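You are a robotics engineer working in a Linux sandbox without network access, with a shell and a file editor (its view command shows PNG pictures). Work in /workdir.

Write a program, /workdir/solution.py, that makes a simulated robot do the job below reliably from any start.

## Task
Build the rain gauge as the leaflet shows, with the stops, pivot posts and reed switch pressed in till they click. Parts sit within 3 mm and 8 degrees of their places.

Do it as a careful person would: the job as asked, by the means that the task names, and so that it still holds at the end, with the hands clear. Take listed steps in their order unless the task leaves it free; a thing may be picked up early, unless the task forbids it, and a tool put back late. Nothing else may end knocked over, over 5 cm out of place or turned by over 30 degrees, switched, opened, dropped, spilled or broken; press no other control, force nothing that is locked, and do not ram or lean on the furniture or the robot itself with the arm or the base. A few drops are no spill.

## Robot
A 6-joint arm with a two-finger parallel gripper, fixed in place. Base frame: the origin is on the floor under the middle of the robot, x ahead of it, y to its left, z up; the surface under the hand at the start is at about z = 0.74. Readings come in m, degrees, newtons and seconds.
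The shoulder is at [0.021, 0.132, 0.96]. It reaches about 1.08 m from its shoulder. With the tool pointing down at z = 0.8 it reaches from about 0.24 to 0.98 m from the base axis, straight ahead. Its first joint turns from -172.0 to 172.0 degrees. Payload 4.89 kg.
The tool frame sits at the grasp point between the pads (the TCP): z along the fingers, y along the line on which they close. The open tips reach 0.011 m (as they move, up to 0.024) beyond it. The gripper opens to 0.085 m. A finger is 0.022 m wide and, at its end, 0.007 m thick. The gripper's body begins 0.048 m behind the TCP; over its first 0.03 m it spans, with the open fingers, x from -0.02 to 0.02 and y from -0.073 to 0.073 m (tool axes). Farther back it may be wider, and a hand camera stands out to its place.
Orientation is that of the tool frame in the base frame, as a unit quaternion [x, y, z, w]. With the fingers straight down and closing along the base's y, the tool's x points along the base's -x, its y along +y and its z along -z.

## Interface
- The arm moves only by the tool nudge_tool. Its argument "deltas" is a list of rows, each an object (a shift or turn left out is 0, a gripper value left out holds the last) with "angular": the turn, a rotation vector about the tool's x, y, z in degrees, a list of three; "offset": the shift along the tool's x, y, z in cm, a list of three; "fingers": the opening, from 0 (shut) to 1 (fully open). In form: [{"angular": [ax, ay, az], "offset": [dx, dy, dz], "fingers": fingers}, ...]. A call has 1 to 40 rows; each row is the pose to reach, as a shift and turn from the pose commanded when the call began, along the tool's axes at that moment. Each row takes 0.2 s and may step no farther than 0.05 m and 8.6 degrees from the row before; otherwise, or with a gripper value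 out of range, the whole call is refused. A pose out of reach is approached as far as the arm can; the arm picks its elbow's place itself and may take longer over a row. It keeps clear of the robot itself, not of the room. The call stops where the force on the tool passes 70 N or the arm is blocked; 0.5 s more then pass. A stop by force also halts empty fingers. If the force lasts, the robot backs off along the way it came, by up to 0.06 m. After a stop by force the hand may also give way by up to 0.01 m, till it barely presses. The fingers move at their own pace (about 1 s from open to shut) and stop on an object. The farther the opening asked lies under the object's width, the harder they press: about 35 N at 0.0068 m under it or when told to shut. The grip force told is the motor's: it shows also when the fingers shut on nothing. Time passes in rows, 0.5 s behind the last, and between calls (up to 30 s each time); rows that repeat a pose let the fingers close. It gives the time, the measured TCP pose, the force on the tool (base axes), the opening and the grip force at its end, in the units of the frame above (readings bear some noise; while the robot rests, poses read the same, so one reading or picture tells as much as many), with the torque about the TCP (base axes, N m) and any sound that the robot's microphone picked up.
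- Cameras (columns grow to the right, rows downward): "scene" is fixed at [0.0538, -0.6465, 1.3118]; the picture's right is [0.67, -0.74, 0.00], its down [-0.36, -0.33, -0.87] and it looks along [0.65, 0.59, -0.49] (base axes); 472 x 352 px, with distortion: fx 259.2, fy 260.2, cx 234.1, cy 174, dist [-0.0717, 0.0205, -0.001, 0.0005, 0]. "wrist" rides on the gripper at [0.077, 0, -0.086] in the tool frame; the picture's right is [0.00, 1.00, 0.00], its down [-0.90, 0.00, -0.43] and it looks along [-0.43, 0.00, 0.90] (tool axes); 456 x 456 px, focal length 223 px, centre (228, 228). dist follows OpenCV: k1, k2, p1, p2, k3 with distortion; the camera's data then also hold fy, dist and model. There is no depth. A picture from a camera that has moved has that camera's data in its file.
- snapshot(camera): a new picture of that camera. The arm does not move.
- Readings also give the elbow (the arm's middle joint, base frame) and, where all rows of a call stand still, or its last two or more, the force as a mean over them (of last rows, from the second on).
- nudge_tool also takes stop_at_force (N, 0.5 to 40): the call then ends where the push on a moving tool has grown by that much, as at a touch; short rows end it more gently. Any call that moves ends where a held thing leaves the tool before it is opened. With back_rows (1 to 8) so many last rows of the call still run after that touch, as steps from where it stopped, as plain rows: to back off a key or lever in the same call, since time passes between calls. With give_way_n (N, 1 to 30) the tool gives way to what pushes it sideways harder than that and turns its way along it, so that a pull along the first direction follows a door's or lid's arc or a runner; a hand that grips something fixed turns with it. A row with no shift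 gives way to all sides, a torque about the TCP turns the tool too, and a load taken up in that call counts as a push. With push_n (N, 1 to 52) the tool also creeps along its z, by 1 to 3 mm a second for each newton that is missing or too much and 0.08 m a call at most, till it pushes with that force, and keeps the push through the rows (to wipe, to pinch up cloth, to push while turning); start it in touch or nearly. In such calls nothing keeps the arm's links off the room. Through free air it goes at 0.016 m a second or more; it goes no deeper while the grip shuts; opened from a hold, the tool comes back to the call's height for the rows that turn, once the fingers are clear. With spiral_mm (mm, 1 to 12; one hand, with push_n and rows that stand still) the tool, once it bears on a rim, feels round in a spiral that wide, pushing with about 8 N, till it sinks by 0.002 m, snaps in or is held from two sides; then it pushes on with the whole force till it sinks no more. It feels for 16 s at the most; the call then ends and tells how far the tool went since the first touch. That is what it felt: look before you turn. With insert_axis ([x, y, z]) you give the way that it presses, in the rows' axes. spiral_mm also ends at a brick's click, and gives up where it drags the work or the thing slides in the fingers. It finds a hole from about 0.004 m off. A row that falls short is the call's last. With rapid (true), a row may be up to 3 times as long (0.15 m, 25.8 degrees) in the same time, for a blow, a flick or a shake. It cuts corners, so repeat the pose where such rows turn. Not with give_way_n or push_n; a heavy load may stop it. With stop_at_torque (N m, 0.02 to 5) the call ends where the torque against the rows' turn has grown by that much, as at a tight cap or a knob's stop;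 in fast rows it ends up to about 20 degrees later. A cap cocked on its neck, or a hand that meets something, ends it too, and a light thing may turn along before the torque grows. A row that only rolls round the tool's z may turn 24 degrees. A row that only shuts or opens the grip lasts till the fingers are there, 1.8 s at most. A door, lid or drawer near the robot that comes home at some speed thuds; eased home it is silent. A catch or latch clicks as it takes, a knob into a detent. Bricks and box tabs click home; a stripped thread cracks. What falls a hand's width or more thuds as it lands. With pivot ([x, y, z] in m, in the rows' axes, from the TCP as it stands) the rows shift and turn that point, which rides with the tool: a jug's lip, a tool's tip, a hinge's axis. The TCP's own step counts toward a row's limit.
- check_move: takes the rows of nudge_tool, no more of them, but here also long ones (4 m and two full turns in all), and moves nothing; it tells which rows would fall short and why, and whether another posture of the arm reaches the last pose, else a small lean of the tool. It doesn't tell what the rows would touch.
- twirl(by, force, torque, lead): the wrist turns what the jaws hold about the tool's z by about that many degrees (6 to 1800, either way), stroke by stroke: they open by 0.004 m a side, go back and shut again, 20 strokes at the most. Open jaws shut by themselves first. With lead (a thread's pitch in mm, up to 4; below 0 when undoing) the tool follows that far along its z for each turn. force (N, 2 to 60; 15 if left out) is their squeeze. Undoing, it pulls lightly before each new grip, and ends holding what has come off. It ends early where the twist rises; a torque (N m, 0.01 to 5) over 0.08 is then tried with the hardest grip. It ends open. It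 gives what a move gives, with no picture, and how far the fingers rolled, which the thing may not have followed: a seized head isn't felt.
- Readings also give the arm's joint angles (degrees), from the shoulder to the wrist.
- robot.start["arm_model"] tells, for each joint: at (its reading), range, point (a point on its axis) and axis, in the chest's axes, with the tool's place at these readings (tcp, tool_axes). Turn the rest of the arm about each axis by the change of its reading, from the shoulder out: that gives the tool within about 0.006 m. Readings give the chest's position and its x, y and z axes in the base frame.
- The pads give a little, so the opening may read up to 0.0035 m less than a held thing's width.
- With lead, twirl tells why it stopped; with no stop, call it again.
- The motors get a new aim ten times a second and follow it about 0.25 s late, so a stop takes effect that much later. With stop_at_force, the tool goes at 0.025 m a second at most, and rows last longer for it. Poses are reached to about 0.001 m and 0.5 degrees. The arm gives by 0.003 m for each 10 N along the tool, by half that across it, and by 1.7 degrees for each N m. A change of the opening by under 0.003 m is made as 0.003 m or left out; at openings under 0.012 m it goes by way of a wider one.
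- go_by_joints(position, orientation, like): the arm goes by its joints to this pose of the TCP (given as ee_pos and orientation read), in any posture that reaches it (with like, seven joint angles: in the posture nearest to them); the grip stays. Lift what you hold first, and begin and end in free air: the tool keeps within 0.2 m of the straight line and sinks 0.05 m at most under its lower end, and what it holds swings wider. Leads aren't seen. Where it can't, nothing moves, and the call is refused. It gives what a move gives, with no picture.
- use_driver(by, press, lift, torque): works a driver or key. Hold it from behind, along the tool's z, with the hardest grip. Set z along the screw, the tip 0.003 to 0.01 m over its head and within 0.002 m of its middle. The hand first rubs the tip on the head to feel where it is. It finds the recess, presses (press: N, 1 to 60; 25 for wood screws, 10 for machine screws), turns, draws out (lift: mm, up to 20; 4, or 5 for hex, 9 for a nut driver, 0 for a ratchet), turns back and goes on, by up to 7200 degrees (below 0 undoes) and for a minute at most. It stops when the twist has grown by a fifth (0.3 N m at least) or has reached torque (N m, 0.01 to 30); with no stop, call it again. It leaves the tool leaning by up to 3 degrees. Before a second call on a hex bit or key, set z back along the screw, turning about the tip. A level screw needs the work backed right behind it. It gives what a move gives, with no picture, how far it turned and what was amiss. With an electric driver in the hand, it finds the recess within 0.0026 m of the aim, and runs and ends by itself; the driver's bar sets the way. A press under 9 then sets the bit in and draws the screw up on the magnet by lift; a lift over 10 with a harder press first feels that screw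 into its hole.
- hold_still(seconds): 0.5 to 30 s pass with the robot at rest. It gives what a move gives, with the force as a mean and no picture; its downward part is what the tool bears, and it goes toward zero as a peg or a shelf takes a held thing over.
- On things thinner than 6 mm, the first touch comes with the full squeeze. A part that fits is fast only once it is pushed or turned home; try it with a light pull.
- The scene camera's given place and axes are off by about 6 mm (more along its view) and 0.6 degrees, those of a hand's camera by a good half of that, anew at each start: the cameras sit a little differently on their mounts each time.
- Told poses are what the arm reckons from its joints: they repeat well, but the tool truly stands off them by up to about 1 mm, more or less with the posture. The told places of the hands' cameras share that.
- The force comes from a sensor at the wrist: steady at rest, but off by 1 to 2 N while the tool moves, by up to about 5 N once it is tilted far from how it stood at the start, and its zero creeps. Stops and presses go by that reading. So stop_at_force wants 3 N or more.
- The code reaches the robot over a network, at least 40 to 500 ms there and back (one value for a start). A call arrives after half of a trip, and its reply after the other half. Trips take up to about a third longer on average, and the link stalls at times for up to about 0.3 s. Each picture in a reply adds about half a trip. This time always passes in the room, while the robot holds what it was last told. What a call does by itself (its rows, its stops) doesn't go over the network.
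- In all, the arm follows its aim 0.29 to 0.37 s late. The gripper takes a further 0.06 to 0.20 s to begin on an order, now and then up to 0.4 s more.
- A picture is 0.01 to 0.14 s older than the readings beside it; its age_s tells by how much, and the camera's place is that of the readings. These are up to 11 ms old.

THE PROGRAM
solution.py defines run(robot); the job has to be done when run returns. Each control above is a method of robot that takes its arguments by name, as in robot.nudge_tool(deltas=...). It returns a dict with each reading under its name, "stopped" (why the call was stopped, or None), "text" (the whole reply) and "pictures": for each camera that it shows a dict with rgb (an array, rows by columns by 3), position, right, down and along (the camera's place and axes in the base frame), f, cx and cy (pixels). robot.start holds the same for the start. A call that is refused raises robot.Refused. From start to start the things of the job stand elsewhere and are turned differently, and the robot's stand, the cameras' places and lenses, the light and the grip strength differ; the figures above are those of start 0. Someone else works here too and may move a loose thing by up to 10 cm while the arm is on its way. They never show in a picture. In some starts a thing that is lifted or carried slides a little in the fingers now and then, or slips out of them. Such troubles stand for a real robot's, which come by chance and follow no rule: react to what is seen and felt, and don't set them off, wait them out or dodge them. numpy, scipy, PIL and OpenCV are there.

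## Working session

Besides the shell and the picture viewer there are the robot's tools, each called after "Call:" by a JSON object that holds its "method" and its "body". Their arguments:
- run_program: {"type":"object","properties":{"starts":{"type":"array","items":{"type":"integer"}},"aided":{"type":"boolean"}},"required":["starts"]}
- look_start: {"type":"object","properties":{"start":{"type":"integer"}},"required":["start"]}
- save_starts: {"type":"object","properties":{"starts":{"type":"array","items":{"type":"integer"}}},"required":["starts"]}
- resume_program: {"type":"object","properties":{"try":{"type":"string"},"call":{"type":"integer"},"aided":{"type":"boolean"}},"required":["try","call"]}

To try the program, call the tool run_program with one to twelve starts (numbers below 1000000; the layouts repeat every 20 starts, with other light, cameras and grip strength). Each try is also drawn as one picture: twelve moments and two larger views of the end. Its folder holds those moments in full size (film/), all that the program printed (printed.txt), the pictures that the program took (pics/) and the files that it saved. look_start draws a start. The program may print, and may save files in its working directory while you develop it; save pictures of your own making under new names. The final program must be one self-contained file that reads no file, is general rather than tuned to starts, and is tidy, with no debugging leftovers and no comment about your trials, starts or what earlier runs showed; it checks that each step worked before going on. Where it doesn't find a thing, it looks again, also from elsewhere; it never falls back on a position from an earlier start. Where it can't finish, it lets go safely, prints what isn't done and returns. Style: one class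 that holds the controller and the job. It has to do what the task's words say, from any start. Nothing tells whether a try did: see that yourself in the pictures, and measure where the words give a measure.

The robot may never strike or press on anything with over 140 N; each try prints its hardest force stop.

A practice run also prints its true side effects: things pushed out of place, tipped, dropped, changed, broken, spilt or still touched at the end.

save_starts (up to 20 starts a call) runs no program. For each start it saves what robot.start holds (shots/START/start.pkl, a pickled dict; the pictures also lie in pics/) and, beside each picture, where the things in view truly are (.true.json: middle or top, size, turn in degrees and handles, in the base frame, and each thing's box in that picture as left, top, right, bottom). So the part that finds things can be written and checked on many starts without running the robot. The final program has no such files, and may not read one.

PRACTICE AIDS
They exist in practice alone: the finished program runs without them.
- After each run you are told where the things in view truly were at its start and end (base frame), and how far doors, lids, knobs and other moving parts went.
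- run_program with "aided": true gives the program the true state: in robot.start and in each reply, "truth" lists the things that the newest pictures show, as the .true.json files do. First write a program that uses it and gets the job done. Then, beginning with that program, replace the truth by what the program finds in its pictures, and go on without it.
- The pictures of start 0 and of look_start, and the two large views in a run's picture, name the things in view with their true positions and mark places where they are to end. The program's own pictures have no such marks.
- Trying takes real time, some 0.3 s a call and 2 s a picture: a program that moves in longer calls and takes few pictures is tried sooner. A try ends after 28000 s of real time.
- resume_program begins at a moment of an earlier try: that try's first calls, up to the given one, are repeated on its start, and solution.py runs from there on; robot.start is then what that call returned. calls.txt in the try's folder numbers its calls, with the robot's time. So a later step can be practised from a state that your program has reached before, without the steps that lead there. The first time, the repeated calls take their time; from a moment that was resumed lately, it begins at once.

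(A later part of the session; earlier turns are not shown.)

```bash
cd /workdir; cat src/e_plan.py
```

```text
# ---------------------------------------------------------------- planning

DOWN = np.diag([-1.0, 1, -1])
STRETCH_RANGE = 0.2, 0.795
ROLL_LIMIT = 166
HEADROOM = 0.57
WRIST_RADIUS = 55 * MM
HOVER = 30 * MM
RELEASE = 7 * MM


def make_room(relief, shunned):
    """The relief, grown by the margins that the pads, the hand and the wrist keep, and poses to stay away from."""
    return SimpleNamespace(relief=relief, pads=widened(relief, 1), roomy=widened(relief, 3), hand=widened(relief, 6),
                           wrist=widened(relief, round(WRIST_RADIUS / MM)), ceiling=relief.min() + HEADROOM,
                           shunned=list(shunned))


def arm_clearance(room, tool):
    """How far the wrist stands over everything; far below zero where the arm can't or shouldn't go."""
    stretch, roll, wrist = arm_posture(tool)
    if (not STRETCH_RANGE[0] < stretch < STRETCH_RANGE[1] or abs(roll) > ROLL_LIMIT or wrist[0, 2] > room.ceiling
            or any(distance_between(tool, other) < 20 * MM and turn_between(tool, other) < 14 for other in room.shunned)):
        return -1
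    return gap(room.wrist, wrist) - WRIST_RADIUS


def clearance(room, tool, width, pad_relief=None):
    """How far the hand and the wrist stand over everything."""
    pads, rest = hand_points(round(width / MM) * MM)
    return min(gap(room.pads if pad_relief is None else pad_relief, apply(tool, pads)),
               gap(room.hand, apply(tool, rest)) - 3 * MM, arm_clearance(room, tool))


def lean_of(rotations):
    """How far, in degrees, tools with these rotations lean from pointing straight down."""
    return np.degrees(np.arccos(np.clip(-rotations[..., 2, 2], -1, 1)))


def way_out(tool):
    """The direction nearest to straight up in which open fingers slide off a part."""
    return unit(Z - tool[2, 1] * tool[:3, 1])


def pad_places(faces, slant):
    """For a hand that slants about its closing line: the tool's possible positions in the part's frame,
    and for each a cost that grows as the pads cover less of the faces and reach less far down them."""
    axes = turn(Y, slant) @ DOWN
    middle = Z * (faces.low + faces.high) / 2
    face = np.array([(x, 0, z) for x in np.unique(np.linspace(-faces.depth, faces.depth, 7))
                     for z in np.linspace(faces.low, faces.high, 17)]) - middle
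    face = (face @ axes)[:, ::2]
    aside, beyond = np.mgrid[-14:14.5:1, -8:16:1].reshape(2, -1, 1) * MM
    touched = (np.abs(face[:, 0] + aside) < PAD_HALF_WIDTH - 0.4 * MM) & (face[:, 1] < beyond - 0.4 * MM)
    depth = (touched * (beyond - face[:, 1])).max(1)
    share = touched / np.maximum(touched.sum(1, keepdims=True), 1)
    length = np.sqrt(12 * np.abs(share @ face ** 2 - (share @ face) ** 2).sum(1))
    cost = 1 - length / length.max() + 0.5 * (1 - touched.mean(1)) + (15 * np.abs(aside) + 10 * beyond)[:, 0]
    cost += np.clip(1 - depth / (5.5 * MM), 0, 1)
    positions = middle - aside * axes[:, 0] - (tip_reach(faces.width) - beyond) * axes[:, 2]
    firm = (length > 4.5 * MM) & (depth > 2.9 * MM)
    return positions[firm], cost[firm]


def fouls_fingers(kind, hold, width, opening):
    """Whether something of the part other than the gripped faces is in the hand's way."""
    x, y, z = apply(inverse(hold), kind.shape.points).T
    x, y, tip = np.abs(x), np.abs(y), tip_reach(width)
    pads = (x < PAD_HALF_WIDTH + MM) & (z < tip + 1.5 * MM) & (y > width / 2 + 1.6 * MM) & (y < opening / 2 + 14 * MM)
    return (pads | (x < 24 * MM) & (y < 50 * MM) & (z < -45 * MM)).any()


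def spins(kind, where):
    """All poses in which the part looks the same as at the given one; a round part's first has its y level."""
    if kind.is_round:
        where = where @ pose(rotation=turn(Z, np.degrees(np.arctan2(where[2, 1], where[2, 0]))))
    return [where @ pose(rotation=turn(Z, angle)) for angle in range(0, 360, 15 if kind.is_round else 180)]


def lean_costs(poses, rotation, limit):
    """For a hand turned thus on a part at each of the poses: a cost for its lean and for a slanting closing line."""
    axes = poses[:, :3, :3] @ rotation
    return np.where(lean_of(axes) < 61, (lean_of(axes) / limit) ** 2 + 1.5 * np.abs(axes[:, 2, 1]), np.inf)


def stance_costs(room, poses, costs, rotation, origins, width, opening, now):
    """Costs, by pose of the part and by place of the tool on it; infinite where the tips or the arm have no room."""
    tips = np.array(list(product(np.linspace(-1, 1, 6) * PAD_HALF_WIDTH,
                                 [s * y for s in SIDES for y in (width / 2, opening / 2 + 7.5 * MM)], [tip_reach(width)])))
    result = np.full((len(poses), len(origins)), np.inf)
    for k in np.flatnonzero(np.isfinite(costs)):
        tool = poses[k] @ pose(origins.mean(0), rotation)
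        if arm_clearance(room, tool) > -10 * MM:
            points = apply(poses[k], origins)[:, None] + tips @ tool[:3, :3].T
            roll = arm_posture(tool)[1]
            cramped = np.clip(1 - gap(room.roomy, points) / (2 * MM), 0, 1)
            cost = costs[k] + 0.3 * cramped + (abs(roll) + abs(roll - now)) / 2000
            result[k] = np.where(gap(room.pads, points) > 0.8 * MM, cost, np.inf)
    return result


def first_free(room, poses, costs, hold, width, opening, rise):
    """The cheapest of the part's poses at which the whole hand has room, open, shut and risen: (cost, index)."""
    for k in np.argsort(costs)[:np.isfinite(costs).sum()]:
        tool = poses[k] @ hold
        if (clearance(room, tool, opening) > 0.5 * MM and clearance(room, tool, width) > 0.5 * MM
                and clearance(room, shifted(tool, rise * way_out(tool)), opening) > 0):
            return costs[k], k
    return np.inf, None


def plan_transfer(kind, where, targets, room, now):
    """The best way to take the part and set it down at one of the target poses, or None."""
    sources, targets, roll_now = np.array(spins(kind, where)), np.array(targets), arm_posture(now)[1]
    holds = []
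    for faces, slant in product(kind.grips, range(-175, 181, 5)):
        for bearing, side in product(faces.bearings, SIDES[:2 if faces.radius else 1]):
            rotation = turn(Z, bearing - 90) @ turn(Y, slant) @ DOWN
            take, put = lean_costs(sources, rotation, 75), lean_costs(targets, rotation, 45)
            for spare, extra in zip((16, 8) if faces.radius else (9, 5), (0, 0.4)):
                holds.append((take.min() + put.min() + extra, extra, faces, slant, bearing, side,
                              faces.width + spare * MM, take, put))
    best = SimpleNamespace(cost=np.inf)
    for bound, extra, faces, slant, bearing, side, opening, take, put in sorted(holds, key=lambda hold: hold[0]):
        if bound + 0.15 >= best.cost:
            break
        about, width = turn(Z, bearing - 90), faces.width
        rotation = about @ turn(Y, slant) @ DOWN
        origins, own = pad_places(faces, slant)
        origins = (origins + side * faces.radius * Y) @ about.T
        take = stance_costs(room, sources, take, rotation, origins, width, opening, roll_now)
        put = stance_costs(room, targets, put, rotation, origins, width, width + RELEASE, 0)
        bounds = own + extra + take.min(0) + put.min(0)
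        for n in np.argsort(bounds)[:40]:
            hold = pose(origins[n], rotation)
            if bounds[n] < best.cost and not fouls_fingers(kind, hold, width, opening):
                take_cost, source = first_free(room, sources, take[:, n], hold, width, opening, HOVER)
                if source is not None:
                    put_cost, target = first_free(room, targets, put[:, n], hold, width, width + RELEASE, kind.entry + HOVER)
                    cost = own[n] + extra + take_cost + put_cost
                    if cost < best.cost:
                        best = SimpleNamespace(cost=cost, hold=hold, width=width, opening=opening,
                                               source=sources[source], target=target)
    return best if best.cost < np.inf else None


def leaning_directions(*leans):
    return [-Z] + [turn(Z, bearing) @ turn(Y, lean) @ -Z for lean in leans for bearing in range(0, 360, 45)]


def pinches(kind, where, axes):
    """Ways to close a hand with these axes on whatever the part offers: (cost, pose of the tool, width)."""
    xs, ys, zs = (kind.shape.points @ where[:3, :3].T @ axes).T
    for aside, tips in product(np.arange(-12, 13, 3) * MM, zs.max() - np.arange(1.5, 30, 2) * MM):
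        touched = (np.abs(xs - aside) < PAD_HALF_WIDTH) & (zs < tips)
        x, y, firm = xs[touched], ys[touched], ys[touched & (zs < tips - 2 * MM)]
        if len(firm) > 0.25 * len(ys) and np.ptp(firm) > np.ptp(y) - 0.3 * MM and tips - zs.min() < PAD_LENGTH:
            width, ends = np.ptp(y), [x[y > y.max() - 0.5 * MM], x[y < y.min() + 0.5 * MM]]
            skew = max(0, ends[0].min() - ends[1].max(), ends[1].min() - ends[0].max()) / max(width, MM)
            origin = where[:3, 3] + axes @ (aside, (y.max() + y.min()) / 2, tips - tip_reach(width))
            yield 3 * skew + 1 - touched.mean(), pose(origin, axes), width


def plan_pinch(kind, where, room):
    """Any grip from above that gets the part out of a corner, the hand leaning no more than it must; or None."""
    for down in leaning_directions(20, 40):
        turns = [tool_pose(where[:3, 3], down, roll)[:3, :3] for roll in range(-150, 151, 10)]
        options = [option for axes in turns if abs(axes[2, 1]) < 0.2 for option in pinches(kind, where, axes)]
        for _, tool, width in sorted(options, key=lambda option: option[0]):
            for opening in (width + 9 * MM, width + 5 * MM):
                if opening < OPENING and all(clearance(room, tool, gape) > 0.5 * MM for gape in (opening, width)):
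                    return SimpleNamespace(hold=inverse(where) @ tool, width=None, opening=opening, source=where)
    return None


def handy_attitudes(kind):
    """Rotations to set a part down in, the handiest first: standing if it can, else lying."""
    bearings = (60, -105, 30, 90, -120, 0, -30, 150, -150)
    standing = [turn(Z, bearing) for bearing in ((0,) if kind.is_round else (0, 90, 45, -45))]
    lying = [turn(Z, bearing) @ turn(Y, 90) @ turn(Z, roll)
             for bearing in bearings for roll in ((0,) if kind.is_round else (0, 90))]
    if is_large(kind):
        return standing
    return standing * bool(kind.mark or kind is FILTER) + lying


def resting(kind, spot, rotation):
    """The pose in which a part, turned thus, touches the table over the spot."""
    return pose(spot - (kind.shape.corners @ rotation[2]).min() * Z, rotation)


def releases(kind, spot, rotation):
    """Poses in which a part may be let go, to rest over the spot turned thus; a squat one settles from a tilt."""
    poses = spins(kind, resting(kind, spot, rotation))
    if kind.mark:
        downhill = np.cross(Z, rotation[:, 2])
        for axis in [downhill] if rotation[2, 2] < 0.5 else [turn(Z, bearing) @ X for bearing in range(0, 360, 30)]:
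            poses += spins(kind, resting(kind, spot, turn(axis, 20) @ rotation))[::12]
    return poses


def stages(kind, spot, targets, room, now):
    """Rotations to set a part down in on its way to the targets: first those from which one more move
    gets it there, then those that take two, then three."""
    rotations = handy_attitudes(kind)
    for _ in range(3):
        nearer, farther = [], []
        for rotation in rotations:
            sources = (resting(kind, spot, turn(Z, error) @ rotation) for error in (-10, 10))
            if targets and all(plan_transfer(kind, source, targets, room, now) for source in sources):
                nearer += releases(kind, spot, rotation)
                yield rotation
            else:
                farther.append(rotation)
        rotations, targets = farther, nearer


def free_spot(kind, room, base):
    """The point on the table before the board that has most room round it."""
    table = room.relief.min()
    freedom = cv2.distanceTransform((room.relief < table + 2 * MM).astype(np.uint8), cv2.DIST_L2, 3) * MM
    spots = apply(base, [(x, y, TABLE) for x in (-0.18, -0.2, -0.23, -0.26) for y in np.arange(-0.2, 0.21, 0.02)])
    enough = kind.shape.radius + 45 * MM
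    merit = np.minimum(freedom[cells(spots)], enough) - 0.02 * np.linalg.norm(spots - base[:3, 3], axis=1)
    if freedom[cells(spots[merit.argmax()])] < kind.shape.radius + 10 * MM:
        raise RuntimeError(f"there is no room to set the {kind.name} down")
    return spots[merit.argmax()]


def crossing(start, goal, height):
    """Poses from over the start to over the goal at that height or more, the last joint within its range."""
    ends = [np.r_[end[:2, 3], max(end[2, 3], height), end[:3, 2], arm_posture(end)[1]] for end in (start, goal)]
    change = np.abs(ends[1] - ends[0])
    count = int(max(np.linalg.norm(change[:3]) / 0.02, change[6] / 6, angle_between(start[:3, 2], goal[:3, 2]) / 5)) + 1
    return [tool_pose(state[:3], state[3:6], state[6]) for state in np.linspace(*ends, count + 1)]


def plan_route(room, start, goal, width, load):
    """The lowest free crossing from start to goal with the load's points in the hand, or None."""
    lowest = min(start[2, 3], goal[2, 3])
    for height in np.arange(lowest, room.ceiling, 0.012):
        path = crossing(start, goal, height)
        if all(clearance(room, tool, width, room.hand) > 12 * MM
               and gap(room.hand, apply(tool, load)) > 15 * MM for tool in path[1:-1]):
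            return path
    return None


def sight_is_free(room, eye, point):
    ray = point + (eye - point) * np.linspace(0.08, 1, 120)[:, None]
    return gap(room.relief, ray) > 0


def plan_view(room, now, point, distance, avoid=(), prefer=None):
    """A free pose of the tool, near the present one, from which the camera sees the point from about
    that far: not from the directions to avoid, and if it can from the preferred one. Else None."""
    options = []
    roll_now = arm_posture(now)[1]
    for down, roll in product(leaning_directions(18, 36), roll_now + np.arange(-330, 331, 30)):
        if abs(roll) < ROLL_LIMIT - 10:
            axes = tool_pose(point - 0.1 * down, down, roll)[:3, :3]
            for aside, further in product((0, 0.3, -0.3), (1, 1.3, 1.7)):
                back = -axes @ unit(np.array([-0.3, aside, 1]))
                cost = (angle_between(down, -Z) / 40 + abs(roll - roll_now) / 120 + abs(roll) / 400 + abs(aside)
                        + 3 * (further - 1) + sum(max(0, 32 - angle_between(back, other)) / 6 for other in avoid)
                        + (0 if prefer is None else angle_between(back, prefer) / 12))
                options.append((cost, point + back * distance * further, axes))
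    for _, eye, axes in sorted(options, key=lambda option: option[0]):
        tool = pose(eye - axes @ LENS, axes)
        if clearance(room, tool, OPENING, room.hand) > 10 * MM and sight_is_free(room, eye, point):
            return tool
    return None
```

```bash
cd /workdir; sed -n 1,300p src/f_job.py
```

```text
# ---------------------------------------------------------------- the job

LOOKOUT_HEIGHT = 0.3
LOOKOUTS = [(0.6, -0.15), (0.72, -0.15), (0.6, 0.1), (0.6, -0.4), (0.45, -0.15)]
TALLEST_LOOSE = 0.125
CLOTH_GIVE = 8
SHUT = 1.5 * MM
TOUCH = 6
GUARD = 10
PRESSES = 20, 32, 43, 52
STEPS_PER_SEAT = 14


def make_thing(kind, where, score):
    """A part on the table; seat is the index of its seat once it is fitted."""
    return SimpleNamespace(kind=kind, pose=where, likeness=score, seat=None, tries=0)


class GaugeBuilder:
    """Finds the kit with the wrist camera and fits its parts in the leaflet's order. A step that goes
    wrong raises RuntimeError; the robot then frees its hand, looks again and retries."""

    def __init__(self, robot):
        self.robot = robot
        self.reading = robot.start
        self.correction = np.eye(4)
        self.white = None
        self.base = None
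        self.ground = np.full(MAP_CELLS, 0.74, np.float32)
        self.base_views = []
        self.things = []
        self.held = None
        self.clicked = False
        self.shunned = deque(maxlen=3)
        self.survey_margins = cycle((0.08, 0.03, 0.13))

    # ------------------------------------------------------------ moving

    @property
    def tool(self):
        return pose(self.reading["ee_pos"], Rotation.from_quat(self.reading["orientation"]).as_matrix())

    @property
    def width(self):
        return float(np.clip(self.reading["gripper_width"], 0, OPENING))

    def send(self, path, opening=None, **options):
        """One call of nudge_tool through the given poses."""
        back, rows = inverse(self.tool), []
        for step in back @ np.array(path):
            rows.append({"offset": (step[:3, 3] * 100).tolist(),
                         "angular": Rotation.from_matrix(step[:3, :3]).as_rotvec(degrees=True).tolist()})
            if opening is not None:
                rows[-1]["fingers"] = float(np.clip(opening / OPENING, 0, 1))
        self.reading = self.robot.nudge_tool(deltas=rows, **options)
        self.clicked |= "snap" in str(self.reading.get("heard"))
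        if self.held and self.width < max(self.held.width - 4 * MM, SHUT):
            self.held.width = self.width
            raise RuntimeError(f"the {self.held.thing.kind.name} slipped")

    def follow(self, path, pace=None):
        """Moves through the poses, in free air."""
        pace = pace or (0.02 if self.held else 0.04)
        while path:
            rows, previous = [], self.tool
            while path and len(rows) < 40 and turn_between(self.tool, previous) < 150:
                count = np.ceil(max(distance_between(previous, path[0]) / pace, turn_between(previous, path[0]) / 8, 1))
                previous = between(previous, path[0], 1 / count)
                rows.append(previous)
                path = path[int(count == 1):]
            self.send(rows)
            if self.reading["stopped"] or distance_between(self.tool, previous) > 12 * MM:
                raise RuntimeError(f"a move fell short: {self.reading['stopped'] or 'out of reach'}")

    def reach(self, goal, pace=None):
        """Moves straight to the pose and corrects what is left of the way."""
        for _ in range(3):
            self.follow([goal], pace)
            if distance_between(self.tool, goal) < 0.3 * MM and turn_between(self.tool, goal) < 0.3:
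                break

    def feel(self, goal, force=TOUCH):
        """Moves slowly towards the pose till something pushes back; the reading tells if it did."""
        count = int(np.clip(distance_between(self.tool, goal) / (2 * MM), 2, 40))
        self.send([between(self.tool, goal, (k + 1) / count) for k in range(count)], stop_at_force=force)

    def set_fingers(self, opening):
        self.send([self.tool] * 3, opening)

    def rise(self, height):
        self.follow([shifted(self.tool, height * way_out(self.tool))], 0.01)

    def travel(self, goal, opening=None):
        """Goes up, across and, by feel, down to the pose, clear of everything known. An empty hand goes
        far only at a height where a thing that someone has moved can't be in its way."""
        load = pose()[None, :3, 3]
        if self.held:
            load = apply(inverse(self.held.hold), self.held.thing.kind.shape.points)
        careful = not self.held and np.linalg.norm((goal - self.tool)[:2, 3]) > 0.12
        room = self.blind_room() if careful else self.room()
        width = max(self.width, opening or 0)
        path = plan_route(room, self.tool, goal, width, load)
        if path is None:
            halfway = tool_pose(np.r_[0.7 * (self.tool + goal)[:2, 3] / 2, self.ground.min() + 0.22], -Z, 0)
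            legs = [plan_route(room, a, b, width, load) for a, b in ((self.tool, halfway), (halfway, goal))]
            if None in legs:
                raise RuntimeError("there is no free way for the hand")
            path = legs[0] + legs[1]
        if distance_between(self.tool, path[0]) > 2 * MM:
            self.follow(path[:1])
        if opening is not None and opening > self.width + 3 * MM:
            self.set_fingers(opening)
        self.follow(path[1:])
        if opening is not None and opening < self.width - 3 * MM:
            self.set_fingers(opening)
        if distance_between(self.tool, goal) > 2 * MM:
            self.feel(goal, GUARD)
            if self.reading["stopped"]:
                raise RuntimeError("the hand met something on its way down")

    # ------------------------------------------------------------ what is known of the table

    def solids(self, without=None):
        """The (shape, pose) pairs of all parts that lie about or are fitted."""
        left_out = [without, self.held and self.held.thing]
        return [(thing.kind.shape, thing.pose) for thing in self.things if not any(thing is other for other in left_out)]

    def relief(self, without=None):
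        """The relief of all but one part; the longer that one has been tried for, the nearer to cloth the hand may go."""
        if self.base is None:
            return self.ground
        give = CLOTH_GIVE * min(without.tries, 4) if without else 0
        fixtures = [(shape, self.base) for shape in (BOARD, NESTS, LEAFLET, BASE)]
        return raise_relief(cv2.erode(self.ground, np.ones((2 * give + 1,) * 2)), fixtures + self.solids(without))

    def room(self, without=None):
        return make_room(self.relief(without), self.shunned) if self.base is not None else self.blind_room()

    def blind_room(self):
        """The room in which a loose part may stand anywhere."""
        room = make_room(np.maximum(self.relief(), self.ground.min() + TALLEST_LOOSE), ())
        room.ceiling -= TALLEST_LOOSE
        return room

    def of_kind(self, kind):
        return [thing for thing in self.things if thing.kind is kind]

    def seat_pose(self, kind, index):
        host = self.base if kind.host == "base" else next(t.pose for t in self.things if t.kind.name == kind.host)
        return host @ kind.seats[index]

    def free_seats(self, kind):
        return [index for index in range(len(kind.seats)) if all(t.seat != index for t in self.of_kind(kind))]

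    def missing(self, kinds):
        """These kinds, each as often as it has free seats."""
        return [kind for kind in kinds for _ in self.free_seats(kind)]

    def forget(self, thing):
        self.things = [other for other in self.things if other is not thing]

    # ------------------------------------------------------------ looking

    def look(self):
        self.send([self.tool])
        picture = self.robot.snapshot(camera="wrist")["pictures"]["wrist"]
        return make_view(picture, self.tool, self.width, self.correction, self.white)

    def look_at(self, point, distance, room, avoid=(), prefer=None):
        """A list with one view of the point, from none of the directions to avoid; empty if there is no room."""
        tool = plan_view(room, self.tool, point, distance, avoid, prefer)
        if tool is None:
            return []
        self.travel(tool, OPENING)
        return [self.look()]

    def find_base(self):
        """Finds the base in its jig by its red socket and its outline."""
        height = self.ground.min() + LOOKOUT_HEIGHT
        self.follow([shifted(self.tool, (height - self.tool[2, 3]) * Z)])
        for x, y in LOOKOUTS:
            self.travel(pose((x, y, height), DOWN), OPENING)
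            view = self.look()
            where = spot_base(view, self.ground.min())
            if where is not None:
                self.base, self.white, self.base_views = where, view.white, [view]
                return
        raise RuntimeError("the base can't be found")

    def overfly(self, points):
        """Views of the table round the points, taken from over any loose part."""
        room, height = self.blind_room(), self.ground.min() + TALLEST_LOOSE
        return [view for point in points for view in self.look_at(np.r_[point[:2], height], 0.125, room)]

    def survey(self, margin=0):
        rows = np.arange(-0.2 - margin, 0.13, 0.15)
        columns = np.linspace(-0.39 - margin, 0.39 + margin, 6 + round(margin / 0.08))
        return self.overfly([apply(self.base, (x, y, 0)) for k, x in enumerate(rows) for y in columns[::(-1) ** k]])

    def calibrate_camera(self, room, attitudes):
        """Looks at the base with the hand turned and leaning, to learn how the camera sits on its mount."""
        for bearing, lean in attitudes:
            axes = self.base[:3, :3] @ turn(Z, bearing) @ turn(Y, lean) @ DOWN
            tools = [pose(self.base[:3, 3] - axes @ (0.02, 0, back), axes) for back in np.arange(0.06, 0.2, 0.01)]
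            tool = next((tool for tool in tools if clearance(room, tool, OPENING, room.hand) > 12 * MM), None)
            if tool is not None:
                self.travel(tool, OPENING)
                self.base_views.append(self.look())
                self.base, self.correction = calibrate(SOCKETS, self.base, self.base_views, self.correction, (6, 4, 2))
        self.base, self.correction = calibrate(SOCKETS, self.base, self.base_views, self.correction, (1.5, 1))

    def map_ground(self, views):
        """Maps the table with any cloth that lies on it."""
        for view in views:
            view.camera = view.told @ self.correction
        self.ground = cloth_relief(views + self.base_views[:1], self.base)

    def map_table(self, views):
        """Maps the ground and all the parts on it anew."""
        self.map_ground(views)
        self.things = []
        for kind in SEARCH_ORDER:
            self.search(kind, views, self.base[:3, 3], 0.6)

    def take_stock(self):
        """Learns the camera's mount and where the base and all the parts are."""
        self.find_base()
        views = self.survey()
        self.base_views += [view for view in views if in_sight(view, SOCKETS.points + self.base[:3, 3]).mean() > 0.8]
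        self.base, self.correction = calibrate(BASE, self.base, self.base_views, self.correction, (6, 4, 3, 2))
        self.calibrate_camera(self.blind_room(), [(-45, 0), (-90, 20), (0, 25), (45, 0), (90, 20)])
        self.map_ground(views)
        for point, direction in cloth_sightlines(self.ground, self.base):
            views += self.look_at(point, 0.14, self.blind_room(), prefer=direction)
        self.map_table(views)
        self.calibrate_camera(self.room(), [(90, 0), (45, 25), (0, -20), (-45, 25), (-90, 0)])
        self.map_table(views)

    def search(self, kind, views, centre, radius):
        """Adds the missing parts of a kind that the views show within radius of the centre."""
        missing = len(kind.seats) - len(self.of_kind(kind))
        relief, covers, found = self.relief(), self.solids() + [(NESTS, self.base)], []

        def is_new(point):
            return all(np.linalg.norm((t.pose[:3, 3] - point)[:2]) > 8 * MM for t in found + self.of_kind(kind))

        def is_done():
            return sum(thing.likeness > CLEARLY for thing in found) >= missing

        for berth in self.berths(kind):
            chosen = best_views(views, berth[:3, 3], 4)
            if chosen and is_new(berth[:3, 3]) and distance_between(berth, pose(centre)) < radius:
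                where = refine(kind, berth, chosen, covers, (2, 1))
                score = likeness(kind, where, chosen, covers)
                if score > 1 and alike(kind, where, berth):
                    found.append(make_thing(kind, where, score))
        spots = spots_around(centre, radius, 2.5 * MM)
        x, y, _ = apply(inverse(self.base), np.column_stack([spots, np.zeros(len(spots))])).T
        spots = spots[(x > -0.4) & (x < 0.205) & (np.abs(y) < 0.6)]
        known = [(shape, self.base) for shape in [SOCKETS, JIG, LABEL] + [NESTS] * (kind is not FUNNEL)]
        known += self.solids() + [(kind.shape, thing.pose) for thing in found]
        for point in () if is_done() else likely_spots(kind, views, relief, spots, known, 14 if kind is SCREEN else missing + 3):
            chosen = best_views(views, point, 4)
            if chosen and is_new(point) and not is_done():
                score, where = locate(kind, point, 8 * MM + kind.shape.radius / 4, chosen, relief, covers)
                if score > 0.8 and is_new(where[:3, 3]):
                    found.append(make_thing(kind, where, score))
        self.things += sorted(found, key=lambda thing: -thing.likeness)[:missing]

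    def berths(self, kind):
        """The poses of a kind in its nests and, once its host is fitted, in its free seats."""
        hosted = kind.host == "base" or any(t.kind.name == kind.host and t.seat is not None for t in self.things)
        return ([self.base @ nest for nest in kind.nests]
                + [self.seat_pose(kind, index) for index in self.free_seats(kind) if hosted])

    def seek(self, kind, near=None):
        """Looks for the missing parts of a kind: round where one was last, else all over the table."""
        count = len(self.of_kind(kind))
        if near is not None:
            views = self.overfly(near + 0.075 * np.array([-X - Y, -X + Y, X + Y, X - Y, 0 * X]))
            self.search(kind, views, near, 0.18)
        if len(self.of_kind(kind)) == count:
            self.search(kind, self.survey(next(self.survey_margins)), self.base[:3, 3], 0.65)
        if len(self.of_kind(kind)) == count:
            raise RuntimeError(f"a {kind.name} can't be found")

    def notice_moves(self, views, besides=None):
        """Finds again any loose part that the views should show and don't."""
        for thing in [t for t in self.things if t.seat is None and t is not besides]:
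            kind, covers = thing.kind, self.solids(thing)
            seeing = [view for view in views if distance_between(view.camera, thing.pose) < 0.2 + 2 * kind.shape.radius
                      and share_seen(kind.shape, thing.pose, view, covers) > (0.4 if is_large(kind) else 0.9)]
            if seeing:
                where = fit(kind.shape, thing.pose, seeing, (3, 1.5), covers, level_leeway(1.5 * MM, 2))
                if likeness(kind, where, seeing, covers) < 0.4:
                    print(f"A {kind.name} is no longer where it was.")
                    self.forget(thing)
                    self.seek(kind, thing.pose[:3, 3])
```

```bash
cd /workdir; sed -n 300,600p src/f_job.py
```

```text
                    self.seek(kind, thing.pose[:3, 3])

    def look_over(self, thing, earlier):
        """Near views of a part from two or three sides, other sides than in the earlier views."""
        kind, room, views = thing.kind, self.room(), []
        top = np.r_[thing.pose[:2, 3], apply(thing.pose, kind.shape.corners)[:, 2].max()]
        distance = 0.135 + kind.shape.radius / 2
        end_on = [thing.pose[:3, 2]] * (kind is SPIKE)
        for _ in range(2):
            views += self.look_at(top, distance, room, end_on + sides_of(top, earlier + views))
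        for end in SIDES:
            if kind.mark and abs(right_way_up(kind, thing.pose, views)) < 0.5:
                views += self.look_at(top, distance, room, prefer=unit(end * thing.pose[:3, 2] + 1.1 * Z))
        return views

    def inspect(self, thing):
        """Measures a part's pose from near by; if it isn't there, searches for it."""
        kind, place, views = thing.kind, thing.pose[:3, 3], []
        guesses = [thing.pose] + [berth for berth in self.berths(kind) if np.linalg.norm(berth[:2, 3] - place[:2]) < 12 * MM]
        covers = self.solids(thing) + [(NESTS, self.base), (SOCKETS, self.base)]
        for _ in range(2):
            views = self.look_over(thing, views)
            score, where = locate(kind, place, 10 * MM, views, self.relief(thing), covers, guesses)
            if score >= 1:
                thing.pose, thing.likeness = where, score
                return self.notice_moves(views, thing)
        self.forget(thing)
        self.seek(kind, place)
        raise RuntimeError(f"a {kind.name} was not where it was expected")

    # ------------------------------------------------------------ handling

    def pick(self, thing, plan):
        """Takes the part as planned, after a last look from over it, and lifts it."""
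        kind, covers = thing.kind, self.solids(thing) + [(NESTS, self.base)]
        goal = plan.source @ plan.hold
        self.travel(shifted(goal, HOVER * way_out(goal)), plan.opening)
        view = self.look()
        where = fit(kind.shape, plan.source, [view], (3, 2, 1), covers, sight_leeway(view, plan.source, 1.2 * MM))
        if likeness(kind, where, [view], covers) < 0.45 and share_seen(kind.shape, where, view, covers) > 0.5:
            raise RuntimeError(f"the {kind.name} has moved")
        goal = where @ plan.hold
        self.reach(shifted(goal, 16 * MM * way_out(goal)))
        self.feel(goal)
        if self.reading["stopped"]:
            if distance_between(self.tool, goal) > 2.5 * MM:
                raise RuntimeError(f"the fingers met something on their way to the {kind.name}")
            self.rise(0.6 * MM)
        else:
            self.reach(goal)
        hold = inverse(shifted(where, self.tool[:3, 1] * (self.tool[:3, 1] @ (self.tool - goal)[:3, 3]))) @ self.tool
        self.set_fingers(0)
        if self.width < SHUT or plan.width and not -3.5 * MM < self.width - plan.width < 2.5 * MM:
            self.set_fingers(plan.opening)
            raise RuntimeError(f"the fingers did not close on the {kind.name} as planned")
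        self.held = SimpleNamespace(thing=thing, hold=hold, width=self.width, refuge=where)
        lifted = shifted(self.tool, (kind.entry + 12 * MM) * way_out(self.tool))
        if distance_between(where, self.base) < 0.12 and not is_large(kind):
            self.lift_gently(between(self.tool, lifted, 0.6))
        self.follow([lifted], 0.01)

    def lift_gently(self, goal):
        """Lifts the held part, but lets go again if the base would come up with it."""
        start, name = self.tool, self.held.thing.kind.name
        self.feel(goal, 3.5)
        if self.reading["stopped"]:
            self.feel(start)
            self.let_go()
            raise RuntimeError(f"the {name} is stuck")

    def measure_hold(self, view):
        """Corrects the held part's pose in the fingers, in which it may have slid down or swung."""
        kind, tool, reaches = self.held.thing.kind, self.tool, (4, 2.5, 1.5, 1)
        where, closing, sag = tool @ inverse(self.held.hold), tool[:3, 1], -way_out(tool)

        def leeway(slide, angle):
            shifts = [slide * sag, 0.7 * MM * np.cross(closing, sag), 0.3 * MM * closing]
            twists = [np.r_[shift, 0, 0, 0] for shift in shifts] + [np.r_[0, 0, 0, np.radians(angle) * closing]]
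            return None if kind is BODY or kind is FUNNEL else twists

        pads = apply(tool, (0, 0, tip_reach(self.width) - 4 * MM))
        moves = [pose(pads + slide * MM * sag, turn(closing, angle)) @ pose(-pads)
                 for slide, angle in ((3, 0), (6, 0), (10, 0), (2, 10), (2, -10))]
        poses = [fit(kind.shape, where, [view], reaches, leeway=leeway(0.7 * MM, 1.2))]
        poses += [fit(kind.shape, move @ where, [view], reaches, leeway=leeway(3 * MM, 6)) for move in moves]
        scores = [likeness(kind, where, [view], ()) for where in poses]
        self.held.hold = inverse(poses[np.argmax([scores[0] + 0.22] + scores[1:])]) @ tool

    def measure_host(self, kind, view):
        """How far this view shows the part's host to stand off its known pose, as a pose to put before it."""
        host = next((thing for thing in self.things if thing.kind.name == kind.host), None)
        shape, known = (host.kind.shape, host.pose) if host else (SOCKETS, self.base)
        covers = self.solids(host) + [(kind.shape, self.tool @ inverse(self.held.hold))]
        return fit(shape, known, [view], (3, 2, 1), covers, level_leeway(0.5 * MM, 0.2)) @ inverse(known)

    def let_go(self):
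        """Opens the fingers on the part where it is and draws the hand up."""
        thing, hold, width = self.held.thing, self.held.hold, self.held.width
        thing.pose, self.held = self.tool @ inverse(hold), None
        self.set_fingers(max(width + RELEASE, 14 * MM))
        self.rise(HOVER)

    def insert(self, seat):
        """Carries the held part to its seat, lowers it in by feel and lets go."""
        kind = self.held.thing.kind
        self.travel(shifted(seat @ self.held.hold, (kind.entry + 12 * MM) * Z))
        view = self.look()
        self.measure_hold(view)
        goal = self.measure_host(kind, view) @ seat @ self.held.hold
        self.reach(shifted(goal, (kind.entry + 3 * MM) * Z))

        def stands_higher_than(height):
            return not self.clicked and self.tool[2, 3] - goal[2, 3] > height

        for force in (TOUCH, 2 * TOUCH):
            if stands_higher_than(kind.proud + 1.5 * MM):
                self.feel(shifted(goal, -2 * MM * Z), force)
        if stands_higher_than(0.6 * kind.entry):
            self.send([self.tool] * 3, push_n=10, spiral_mm=3, insert_axis=(-self.tool[2, :3]).tolist())
        if stands_higher_than(kind.entry - 0.5 * MM):
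            raise RuntimeError(f"the {kind.name} did not go into its seat")
        self.let_go()

    def press(self, thing):
        """Presses a part with the tips of the shut fingers, harder and harder till it clicks."""
        room = self.room(thing)
        top = apply(thing.pose, thing.kind.shape.corners[:, 2].max() * Z)
        tools = [pose(top + tip_reach(0) * Z, self.base[:3, :3] @ turn(Z, bearing) @ DOWN) for bearing in (90, -90)]
        tools = [tool for tool in tools if clearance(room, tool, 0) > -2 * MM]
        if not tools:
            raise RuntimeError(f"there is no room to press the {thing.kind.name}")
        goal = min(tools, key=lambda tool: abs(arm_posture(tool)[1] - arm_posture(self.tool)[1]))
        self.travel(shifted(goal, 12 * MM * Z), 0)
        self.reach(shifted(goal, 4 * MM * Z))
        self.feel(shifted(goal, -5 * MM * Z))
        for force in PRESSES:
            if not self.clicked:
                self.send([self.tool] * 6, push_n=force)
        self.back_off()
        if not self.clicked:
            raise RuntimeError(f"the {thing.kind.name} did not click")

    def back_off(self):
        """Draws the hand up from whatever it may be pressing on."""
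        self.send([shifted(self.tool, 10 * MM * k * Z) for k in range(1, 5)])

    def set_aside(self, thing, targets):
        """Moves a part that can't be brought to the targets from where it lies to a spot from which it can."""
        kind, room = thing.kind, self.room(thing)
        spot = free_spot(kind, room, self.base)
        for rotation in stages(kind, spot, targets, room, self.tool):
            poses = releases(kind, spot, rotation)
            plan = plan_transfer(kind, thing.pose, poses, room, self.tool)
            if plan:
                target = poses[plan.target]
                break
        else:
            plan, rotation = plan_pinch(kind, thing.pose, room), thing.pose[:3, :3]
            target = resting(kind, spot, rotation)
        if plan is None:
            raise RuntimeError(f"the {kind.name} can't be gripped where it lies")
        self.pick(thing, plan)
        self.held.refuge = target
        self.put_down(target)
        thing.pose = resting(kind, spot, rotation)

    def put_down(self, target):
        goal = target @ self.held.hold
        self.travel(shifted(goal, 50 * MM * Z))
        self.feel(shifted(goal, -4 * MM * Z), 4)
        self.let_go()

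    def seat_under(self, thing):
        """The index of the free seat in which the part sits, or None."""
        return next((index for index in self.free_seats(thing.kind)
                     if is_seated(thing.kind, thing.pose, self.seat_pose(thing.kind, index))), None)

    def bring(self, thing):
        """Puts the part into a free seat if it can be brought there in one go, else sets it aside."""
        kind = thing.kind
        seats = [spun for index in self.free_seats(kind)[:2] for spun in spins(kind, self.seat_pose(kind, index))]
        targets = [shifted(seat, kind.proud * Z) for seat in seats]
        plan = plan_transfer(kind, thing.pose, targets, self.room(thing), self.tool)
        if plan is None:
            return self.set_aside(thing, targets)
        self.pick(thing, plan)
        self.insert(seats[plan.target])

    def fit_part(self, kind):
        """One step towards filling a seat of that kind: looks at a part, then moves, presses or accepts it."""
        loose = [thing for thing in self.of_kind(kind) if thing.seat is None]
        if not loose:
            return self.seek(kind)
        thing = min(loose, key=lambda t: (t.tries // 4, -t.tries, distance_between(t.pose, self.tool)))
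        thing.tries += 1
        self.inspect(thing)
        index = self.seat_under(thing)
        if index is None:
            self.clicked = False
            return self.bring(thing)
        if kind.proud and not self.clicked:
            self.press(thing)
        thing.seat, thing.pose, self.clicked = index, self.seat_pose(kind, index), False
        self.shunned.clear()

    def recheck(self, kinds):
        """Looks at the parts of these kinds that merely rest in their seats; one that has left it counts as loose."""
        things = [thing for thing in self.things if thing.kind in kinds and not thing.kind.proud]
        top = np.r_[self.base[:2, 3], max(thing.pose[2, 3] for thing in things)]
        room, views = self.room(), []
        for _ in range(2):
            views += self.look_at(top, 0.17, room, sides_of(top, views))
        for thing in things:
            kind, covers = thing.kind, self.solids(thing) + [(SOCKETS, self.base)]
            seeing = [view for view in views if share_seen(kind.shape, thing.pose, view, covers) > 0.4]
            where = fit(kind.shape, thing.pose, seeing, (3, 2, 1), covers)
            if seeing and (likeness(kind, where, seeing, covers) < 0.5 or not alike(kind, where, thing.pose)):
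                print(f"A {kind.name} may have left its seat.")
                thing.seat, thing.tries = None, 1

    def recover(self):
        """After a mishap: sets a held part down, or looks for one that has dropped, and draws the hand up."""
        held, place = self.held, self.tool[:3, 3]
        if held and held.width < SHUT:
            self.held = None
            self.forget(held.thing)
            self.back_off()
            self.seek(held.thing.kind, place)
            if held.thing.kind is BODY:
                self.recheck(INSIDE)
        elif held and held.refuge is not None:
            refuge, held.refuge = held.refuge, None
            self.back_off()
            self.put_down(refuge)
        elif held:
            self.feel(pose(np.r_[place[:2], self.ground.min()], self.tool[:3, :3]), 4)
            self.let_go()
        else:
            self.back_off()

    def attempt(self, action, *arguments):
        """Does something and recovers from any mishap; tells whether it went smoothly."""
        for count in range(4):
            try:
                self.recover() if count else action(*arguments)
                return not count
            except (RuntimeError, ValueError, self.robot.Refused) as mishap:
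                print(f"Mishap: {mishap}.")
                self.shunned.append(self.tool)
        return False

    def fill(self, kinds):
        """Fills the free seats of these kinds, in their order, as long as it gets on; tells whether all are filled."""
        idle = 0
        while idle < STEPS_PER_SEAT and (missing := self.missing(kinds)):
            self.attempt(self.fit_part, missing[0])
            idle = 0 if len(self.missing(kinds)) < len(missing) else idle + 1
        return not self.missing(kinds)

    def complete(self, kinds, checked):
        """Fills all seats of these kinds and looks the checked ones over; tells whether all are in place."""
        for _ in range(3):
            if not self.fill(kinds):
                return False
            if self.attempt(self.recheck, checked) and not self.missing(kinds):
                return True
        return self.fill(kinds)

    def park(self):
        self.travel(pose((*(self.tool if self.base is None else self.base)[:2, 3] - (0.22, 0), 1.02), DOWN), OPENING)

    def build(self):
        """The whole job: first what goes inside, then the body with what it carries."""
        if not (any(self.attempt(self.take_stock) for _ in range(3))
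                and self.complete(INSIDE, INSIDE) and self.complete(LEAFLET_STEPS, OUTSIDE)):
            print("Not fitted:", ", ".join(kind.name for kind in self.missing(LEAFLET_STEPS)))
        self.attempt(self.park)


def run(robot):
    GaugeBuilder(robot).build()
```

```bash
cd /workdir; cat dev/replay.py; cat dev/hooks.py; cat dev/resume.py; cat dev/make.sh; ls runs/026_start29
```

```text
import sys,time; sys.path.insert(0,'/workdir/dev')
from vis import *
use()
KIND={k.name:k for k in LEAFLET_STEPS}
SHAPE={k.name:k.shape for k in LEAFLET_STEPS}; SHAPE['sockets']=SOCKETS
def log(run):
    L=pickle.load(open(glob.glob(f'/workdir/runs/{run}*/log.pkl')[0],'rb'))
    if 'raw' not in L[0]:
        f=open(glob.glob(f'/workdir/runs/{run}*/raw.pkl')[0],'rb')
        for e in L: e['raw']=pickle.load(f)
    return L
def view_of(e,corr=None):
    t=e['told']; corr=inverse(t)@e['camera'] if corr is None else corr
    pic=dict(rgb=e['raw'],position=t[:3,3],right=t[:3,0],down=t[:3,1],along=t[:3,2],f=e['f'],cx=e['centre'][0]+.5,cy=e['centre'][1]+.5)
    v=make_view(pic,e['tool'],e['width'],corr,e['white']); v.raw=e['raw']; return v
def builder(L,n,nsurvey=19):
    g=GaugeBuilder(SimpleNamespace(start={})); e=L[n]; g.base=e['base']; g.correction=inverse(e['told'])@e['camera']; g.white=e['white']
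    g.reading=dict(ee_pos=e['tool'][:3,3],orientation=Rotation.from_matrix(e['tool'][:3,:3]).as_quat(),gripper_width=e['width'])
    g.survey_views=[view_of(x,g.correction) for x in L[:nsurvey]]
    g.ground=raise_relief(cloth_relief(g.survey_views,g.base),[(s,g.base) for s in (BOARD,NESTS,LEAFLET)])
    g.things=[SimpleNamespace(kind=KIND[k],pose=p,seat=s,likeness=1,tries=0,snaps=0) for k,p,s in e['things']]
    return g
def draw(view,items,P,r,s):
    u,v=np.round(np.clip(project(view,P),r,455-r))
    im=cv2.getRectSubPix(np.ascontiguousarray(view.raw),(2*r+1,2*r+1),(float(u),float(v)))
    im=cv2.resize(im,None,fx=s,fy=s,interpolation=cv2.INTER_CUBIC)
    for shape,where in items:
        p,_=seen_edges(shape,where,view,spacing=1.5)
        if len(p):
          for q in (project(view,apply(where,p))-[u-r,v-r]+0.5)*s-0.5:
            cv2.circle(im,(int(round(q[0])),int(round(q[1]))),0 if s<5 else 1,(0,255,0) ,-1)
    return im[::-1,::-1].copy()
def show(run,ns,r=50,s=3,cols=4,overlay=True):
    L=log(run); ims=[]
    for n in ns:
        e=L[n]; v=view_of(e); items=[(SHAPE[k],p) for k,p in e['items']]
        P=items[0][1][:3,3] if items else apply(e['tool'],[0,0,0.04])
        im=draw(v,items if overlay else [],P,r,s); cv2.putText(im,str(n),(2,12),0,0.45,(255,0,0),1); ims.append(im)
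    montage(ims,cols,'/workdir/pics/m.png')
def mm(v): return (np.asarray(v)*1000).round(1)
def state(run,call):
    S=pickle.load(open(glob.glob(f'/workdir/runs/{run}*/states.pkl')[0],'rb')); return S[max(c for c in S if c<=call)]
def builder2(run,n):
    L=log(run); e=L[n]; g=GaugeBuilder(SimpleNamespace(start={})); g.base=e['base']; g.correction=inverse(e['told'])@e['camera']; g.white=e['white']
    g.reading=dict(ee_pos=e['tool'][:3,3],orientation=Rotation.from_matrix(e['tool'][:3,:3]).as_quat(),gripper_width=e['width'])
    S=pickle.load(open(glob.glob(f'/workdir/runs/{run}*/states.pkl')[0],'rb')); cloth=S[min(S)]['cloth']
    g.ground=np.kron(cloth,np.ones((10,10))).astype(np.float32)
    for k,p,s in e['things']: g.things.append(make_thing(KIND[k],p,1)); g.things[-1].seat=s
    return g,L
def rel(g,W): return mm(apply(inverse(g.base),W[:3,3])), round(angle_between(W[:3,2],Z))
def nearest(g,name,p): return min((t for t in g.things if t.kind.name==name),key=lambda t:np.linalg.norm(apply(inverse(g.base),t.pose[:3,3])[:2]*1000-p))


# ======== development hooks
import time as _time, pickle as _pickle
_G = GaugeBuilder
_LOG = []
def _mm(v): return '(' + ','.join('%.1f' % x for x in np.asarray(v) * 1000) + ')'
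def _rel(self, W): return _mm(apply(inverse(self.base), W[:3, 3])) + ' t%.0f' % angle_between(W[:3, 2], Z)
import builtins as _b
_DBG = open('debug.txt', 'w')
def print(*a):
    _b.print(*a); _b.print('>>>', *a, file=_DBG, flush=True)
def _say(self, *a): _b.print('[%d %.0fs c%.0f]' % (self._calls, self.reading.get('time', 0), _time.process_time()), *a, file=_DBG, flush=True)
_G._calls = 0
def _wrap(name, after=None, before=None):
    old = getattr(_G, name)
    def new(self, *a, **k):
        b = before(self, *a, **k) if before else None
        r = old(self, *a, **k)
        if after: after(self, r, b, *a, **k)
        return r
    setattr(_G, name, new)
def _send(self, r, b, path, opening=None, **k):
    rd = self.reading
    extra = {x: rd[x] for x in rd if not x.startswith(('joints allow', 'stopped in')) and x not in ('stops so far', 'stopped', 'text', 'time', 'ee_pos', 'orientation', 'ft_force', 'torque', 'gripper_width', 'gripper_force', 'joint angles', 'elbow', 'mean force', 'truth', 'pictures', 'chest position', 'chest axes')}
    if k and k.get('stop_at_force') != 10 or rd['stopped'] or extra:
        _say(self, '   send', {x: k[x] for x in k if x != 'insert_axis'}, 'left', _mm(path[-1][:3, 3] - self.tool[:3, 3]), 'F', np.round(rd['ft_force'], 1), 'w%.1f' % (rd['gripper_width'] * 1e3), (rd['stopped'] or '').replace('the force on the tool changed by as much as was asked', 'TOUCH')[:90].split(';')[0], extra or '')
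def _count(self, *a, **k): self._calls += 1
_wrap('send', _send, _count)
_mv = make_view
_RAW = open('raw.pkl', 'wb')
def make_view(picture, *a):
    v = _mv(picture, *a); _pickle.dump(picture['rgb'], _RAW); _RAW.flush(); return v
def _look(self, v, b):
    self._calls += 1; v.n = len(_LOG); v.tool = self.tool; v.width = self.width
    _LOG.append(dict(told=v.told, camera=v.camera, f=v.f, centre=v.centre, tool=self.tool, width=self.width, white=v.white, items=[], base=self.base, call=self._calls,
                     things=[(t.kind.name, t.pose, t.seat) for t in self.things], held=self.held and (self.held.thing.kind.name, self.held.hold)))
_wrap('look', _look)
def _stock(self, r, b):
    _say(self, 'base', _mm(self.base[:3, 3]), 'corr', _mm(self.correction[:3, 3]))
    _say(self, ' | '.join('%s %s %.2f' % (t.kind.name, _rel(self, t.pose), t.likeness) for t in self.things if t.kind is not SPIKE), [round(t.likeness, 2) for t in self.of_kind(SPIKE)])
_wrap('take_stock', _stock)
_LO = []
_wrap('look_over', lambda self, r, b, t, e: _LO.append(r))
def _insp(self, views, b, t):
    views = _LO[-1]; del _LO[:]
    _say(self, 'inspect', t.kind.name, _rel(self, t.pose), '%.2f' % t.likeness, 'moved', _mm(t.pose[:3, 3] - b[:3, 3]), 'views', [v.n for v in views])
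    for v in views: _LOG[v.n]['items'].append((t.kind.name, t.pose))
_wrap('inspect', _insp, lambda self, t: t.pose)
def _pickb(self, t, p):
    g = p.source @ p.hold
    z = apply(inverse(p.hold), t.kind.shape.points); z = z[(np.abs(z[:, 0]) < 0.011) & (np.abs(z[:, 1]) < p.opening / 2)]
    _say(self, 'pick', t.kind.name, 'lean %.0f roll %.0f cost %.1f open %.0f depth %.1f' % (lean_of(g[:3, :3]), arm_posture(g)[1], getattr(p, 'cost', -1), p.opening * 1e3, 24.3 - z[:, 2].min() * 1e3))
def _pick(self, r, b, t, p): _say(self, '  held w%.1f' % (self.held.width * 1e3), 'view', len(_LOG) - 1)
_wrap('pick', _pick, _pickb)
def _mh(self, r, b, v):
    d = inverse(self.held.hold); o = inverse(b); W = self.tool @ d
    _LOG[v.n]['items'].append((self.held.thing.kind.name, W))
    _say(self, '  hold change (tool)', _mm(d[:3, 3] - o[:3, 3]), '%.1fdeg' % angle_between(d[:3, 2], o[:3, 2]), 'like %.2f' % likeness(self.held.thing.kind, W, [v], ()), 'view', v.n)
_wrap('measure_hold', _mh, lambda self, v: self.held.hold)
def _mho(self, r, b, kind, v):
    _say(self, '  host off', _mm(apply(r, self.base[:3, 3]) - self.base[:3, 3]))
    if kind.host == 'base': _LOG[v.n]['items'].append(('sockets', r @ self.base))
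_wrap('measure_host', _mho)
_wrap('set_fingers', lambda self, r, b, o: o == 0 and _say(self, '   send shut w%.1f g%.0f' % (self.reading['gripper_width'] * 1e3, self.reading['gripper_force']), 'at', _rel(self, self.tool), self.reading['stopped'] or ''))
_wrap('recover', None, lambda self: _say(self, '  recover: w%.1f' % (self.reading['gripper_width'] * 1e3), 'at', self.base is not None and _rel(self, self.tool), self.reading['stopped'] or '', self.reading.get('stops so far', '')))
_wrap('recheck', lambda self, r, b, kinds: _say(self, 'recheck, views to', len(_LOG) - 1))
_wrap('let_go', None, lambda self: _say(self, '  let go at', _rel(self, self.tool @ inverse(self.held.hold))))
_wrap('seek', lambda self, r, b, kind, near=None: _say(self, 'seek', kind.name, [(_rel(self, t.pose), round(t.likeness, 2)) for t in self.of_kind(kind)]))
_STATES = {}
def _checkpoint(self, kind):
    _STATES[self._calls] = dict(base=self.base.tolist(), correction=self.correction.tolist(), white=self.white.tolist(), clicked=self.clicked,
        things=[(t.kind.name, t.pose.tolist(), t.seat, float(t.likeness)) for t in self.things], cloth=_CLOTH[-1], step=kind.name)
_wrap('fit_part', None, _checkpoint)
_CLOTH = []
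_cr = cloth_relief
def cloth_relief(views, base):
    r = _cr(views, base); _CLOTH.append(r[::10, ::10].copy()); return r
_RESUME = None
def _restore(self):
    import zlib, base64
    st = _RESUME; K = {k.name: k for k in SEARCH_ORDER}
    self.base, self.correction, self.white, self.clicked = np.array(st['base']), np.array(st['correction']), np.array(st['white'], np.float32), st['clicked']
    cloth = np.frombuffer(zlib.decompress(base64.b64decode(st['cloth'])), np.float32).reshape(120, 170); _CLOTH.append(cloth)
    self.ground = np.kron(cloth, np.ones((10, 10))).astype(np.float32)
    for name, where, seat, like in st['things']:
        self.things.append(make_thing(K[name], np.array(where), like)); self.things[-1].seat = seat
    self._calls = st['call']
def run(robot):
    if _RESUME: _G.take_stock = _restore
    g = _G(robot)
    try:
        g.build()
    finally:
        import resource; _say(g, 'end', resource.getrusage(resource.RUSAGE_SELF).ru_maxrss >> 10, 'MB')
        _pickle.dump(_LOG, open('log.pkl', 'wb')); _pickle.dump(_STATES, open('states.pkl', 'wb'))
# usage: resume.py run_dir_prefix [call | step name] -> builds solution.py with that state embedded
import sys,glob,pickle,zlib,base64,os
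d=glob.glob(f'/workdir/runs/{sys.argv[1]}*')[0]
S=pickle.load(open(d+'/states.pkl','rb'))
if len(sys.argv)<3: print({c:s['step'] for c,s in S.items()}); sys.exit()
a=sys.argv[2]
c=int(a) if a.isdigit() else min(c for c,s in S.items() if s['step']==a)
st=dict(S[c]); st['call']=c; st['cloth']=base64.b64encode(zlib.compress(st['cloth'].tobytes())).decode()
open('/workdir/dev/state.py','w').write('_RESUME = '+repr(st)+'\n')
os.system('/workdir/dev/make.sh dev/hooks.py dev/state.py '+' '.join(sys.argv[3:])); print(os.path.basename(d),'call',c)
#!/bin/bash
# usage: make.sh [extra files...]   (no args: clean solution)
cd /workdir; cat src/*.py "$@" > solution.py; python3 -m py_compile solution.py && wc -l solution.py; rm -rf __pycache__
calls.txt
debug.txt
film
film.png
log.pkl
pics
printed.txt
raw.pkl
solution.py
states.pkl
```

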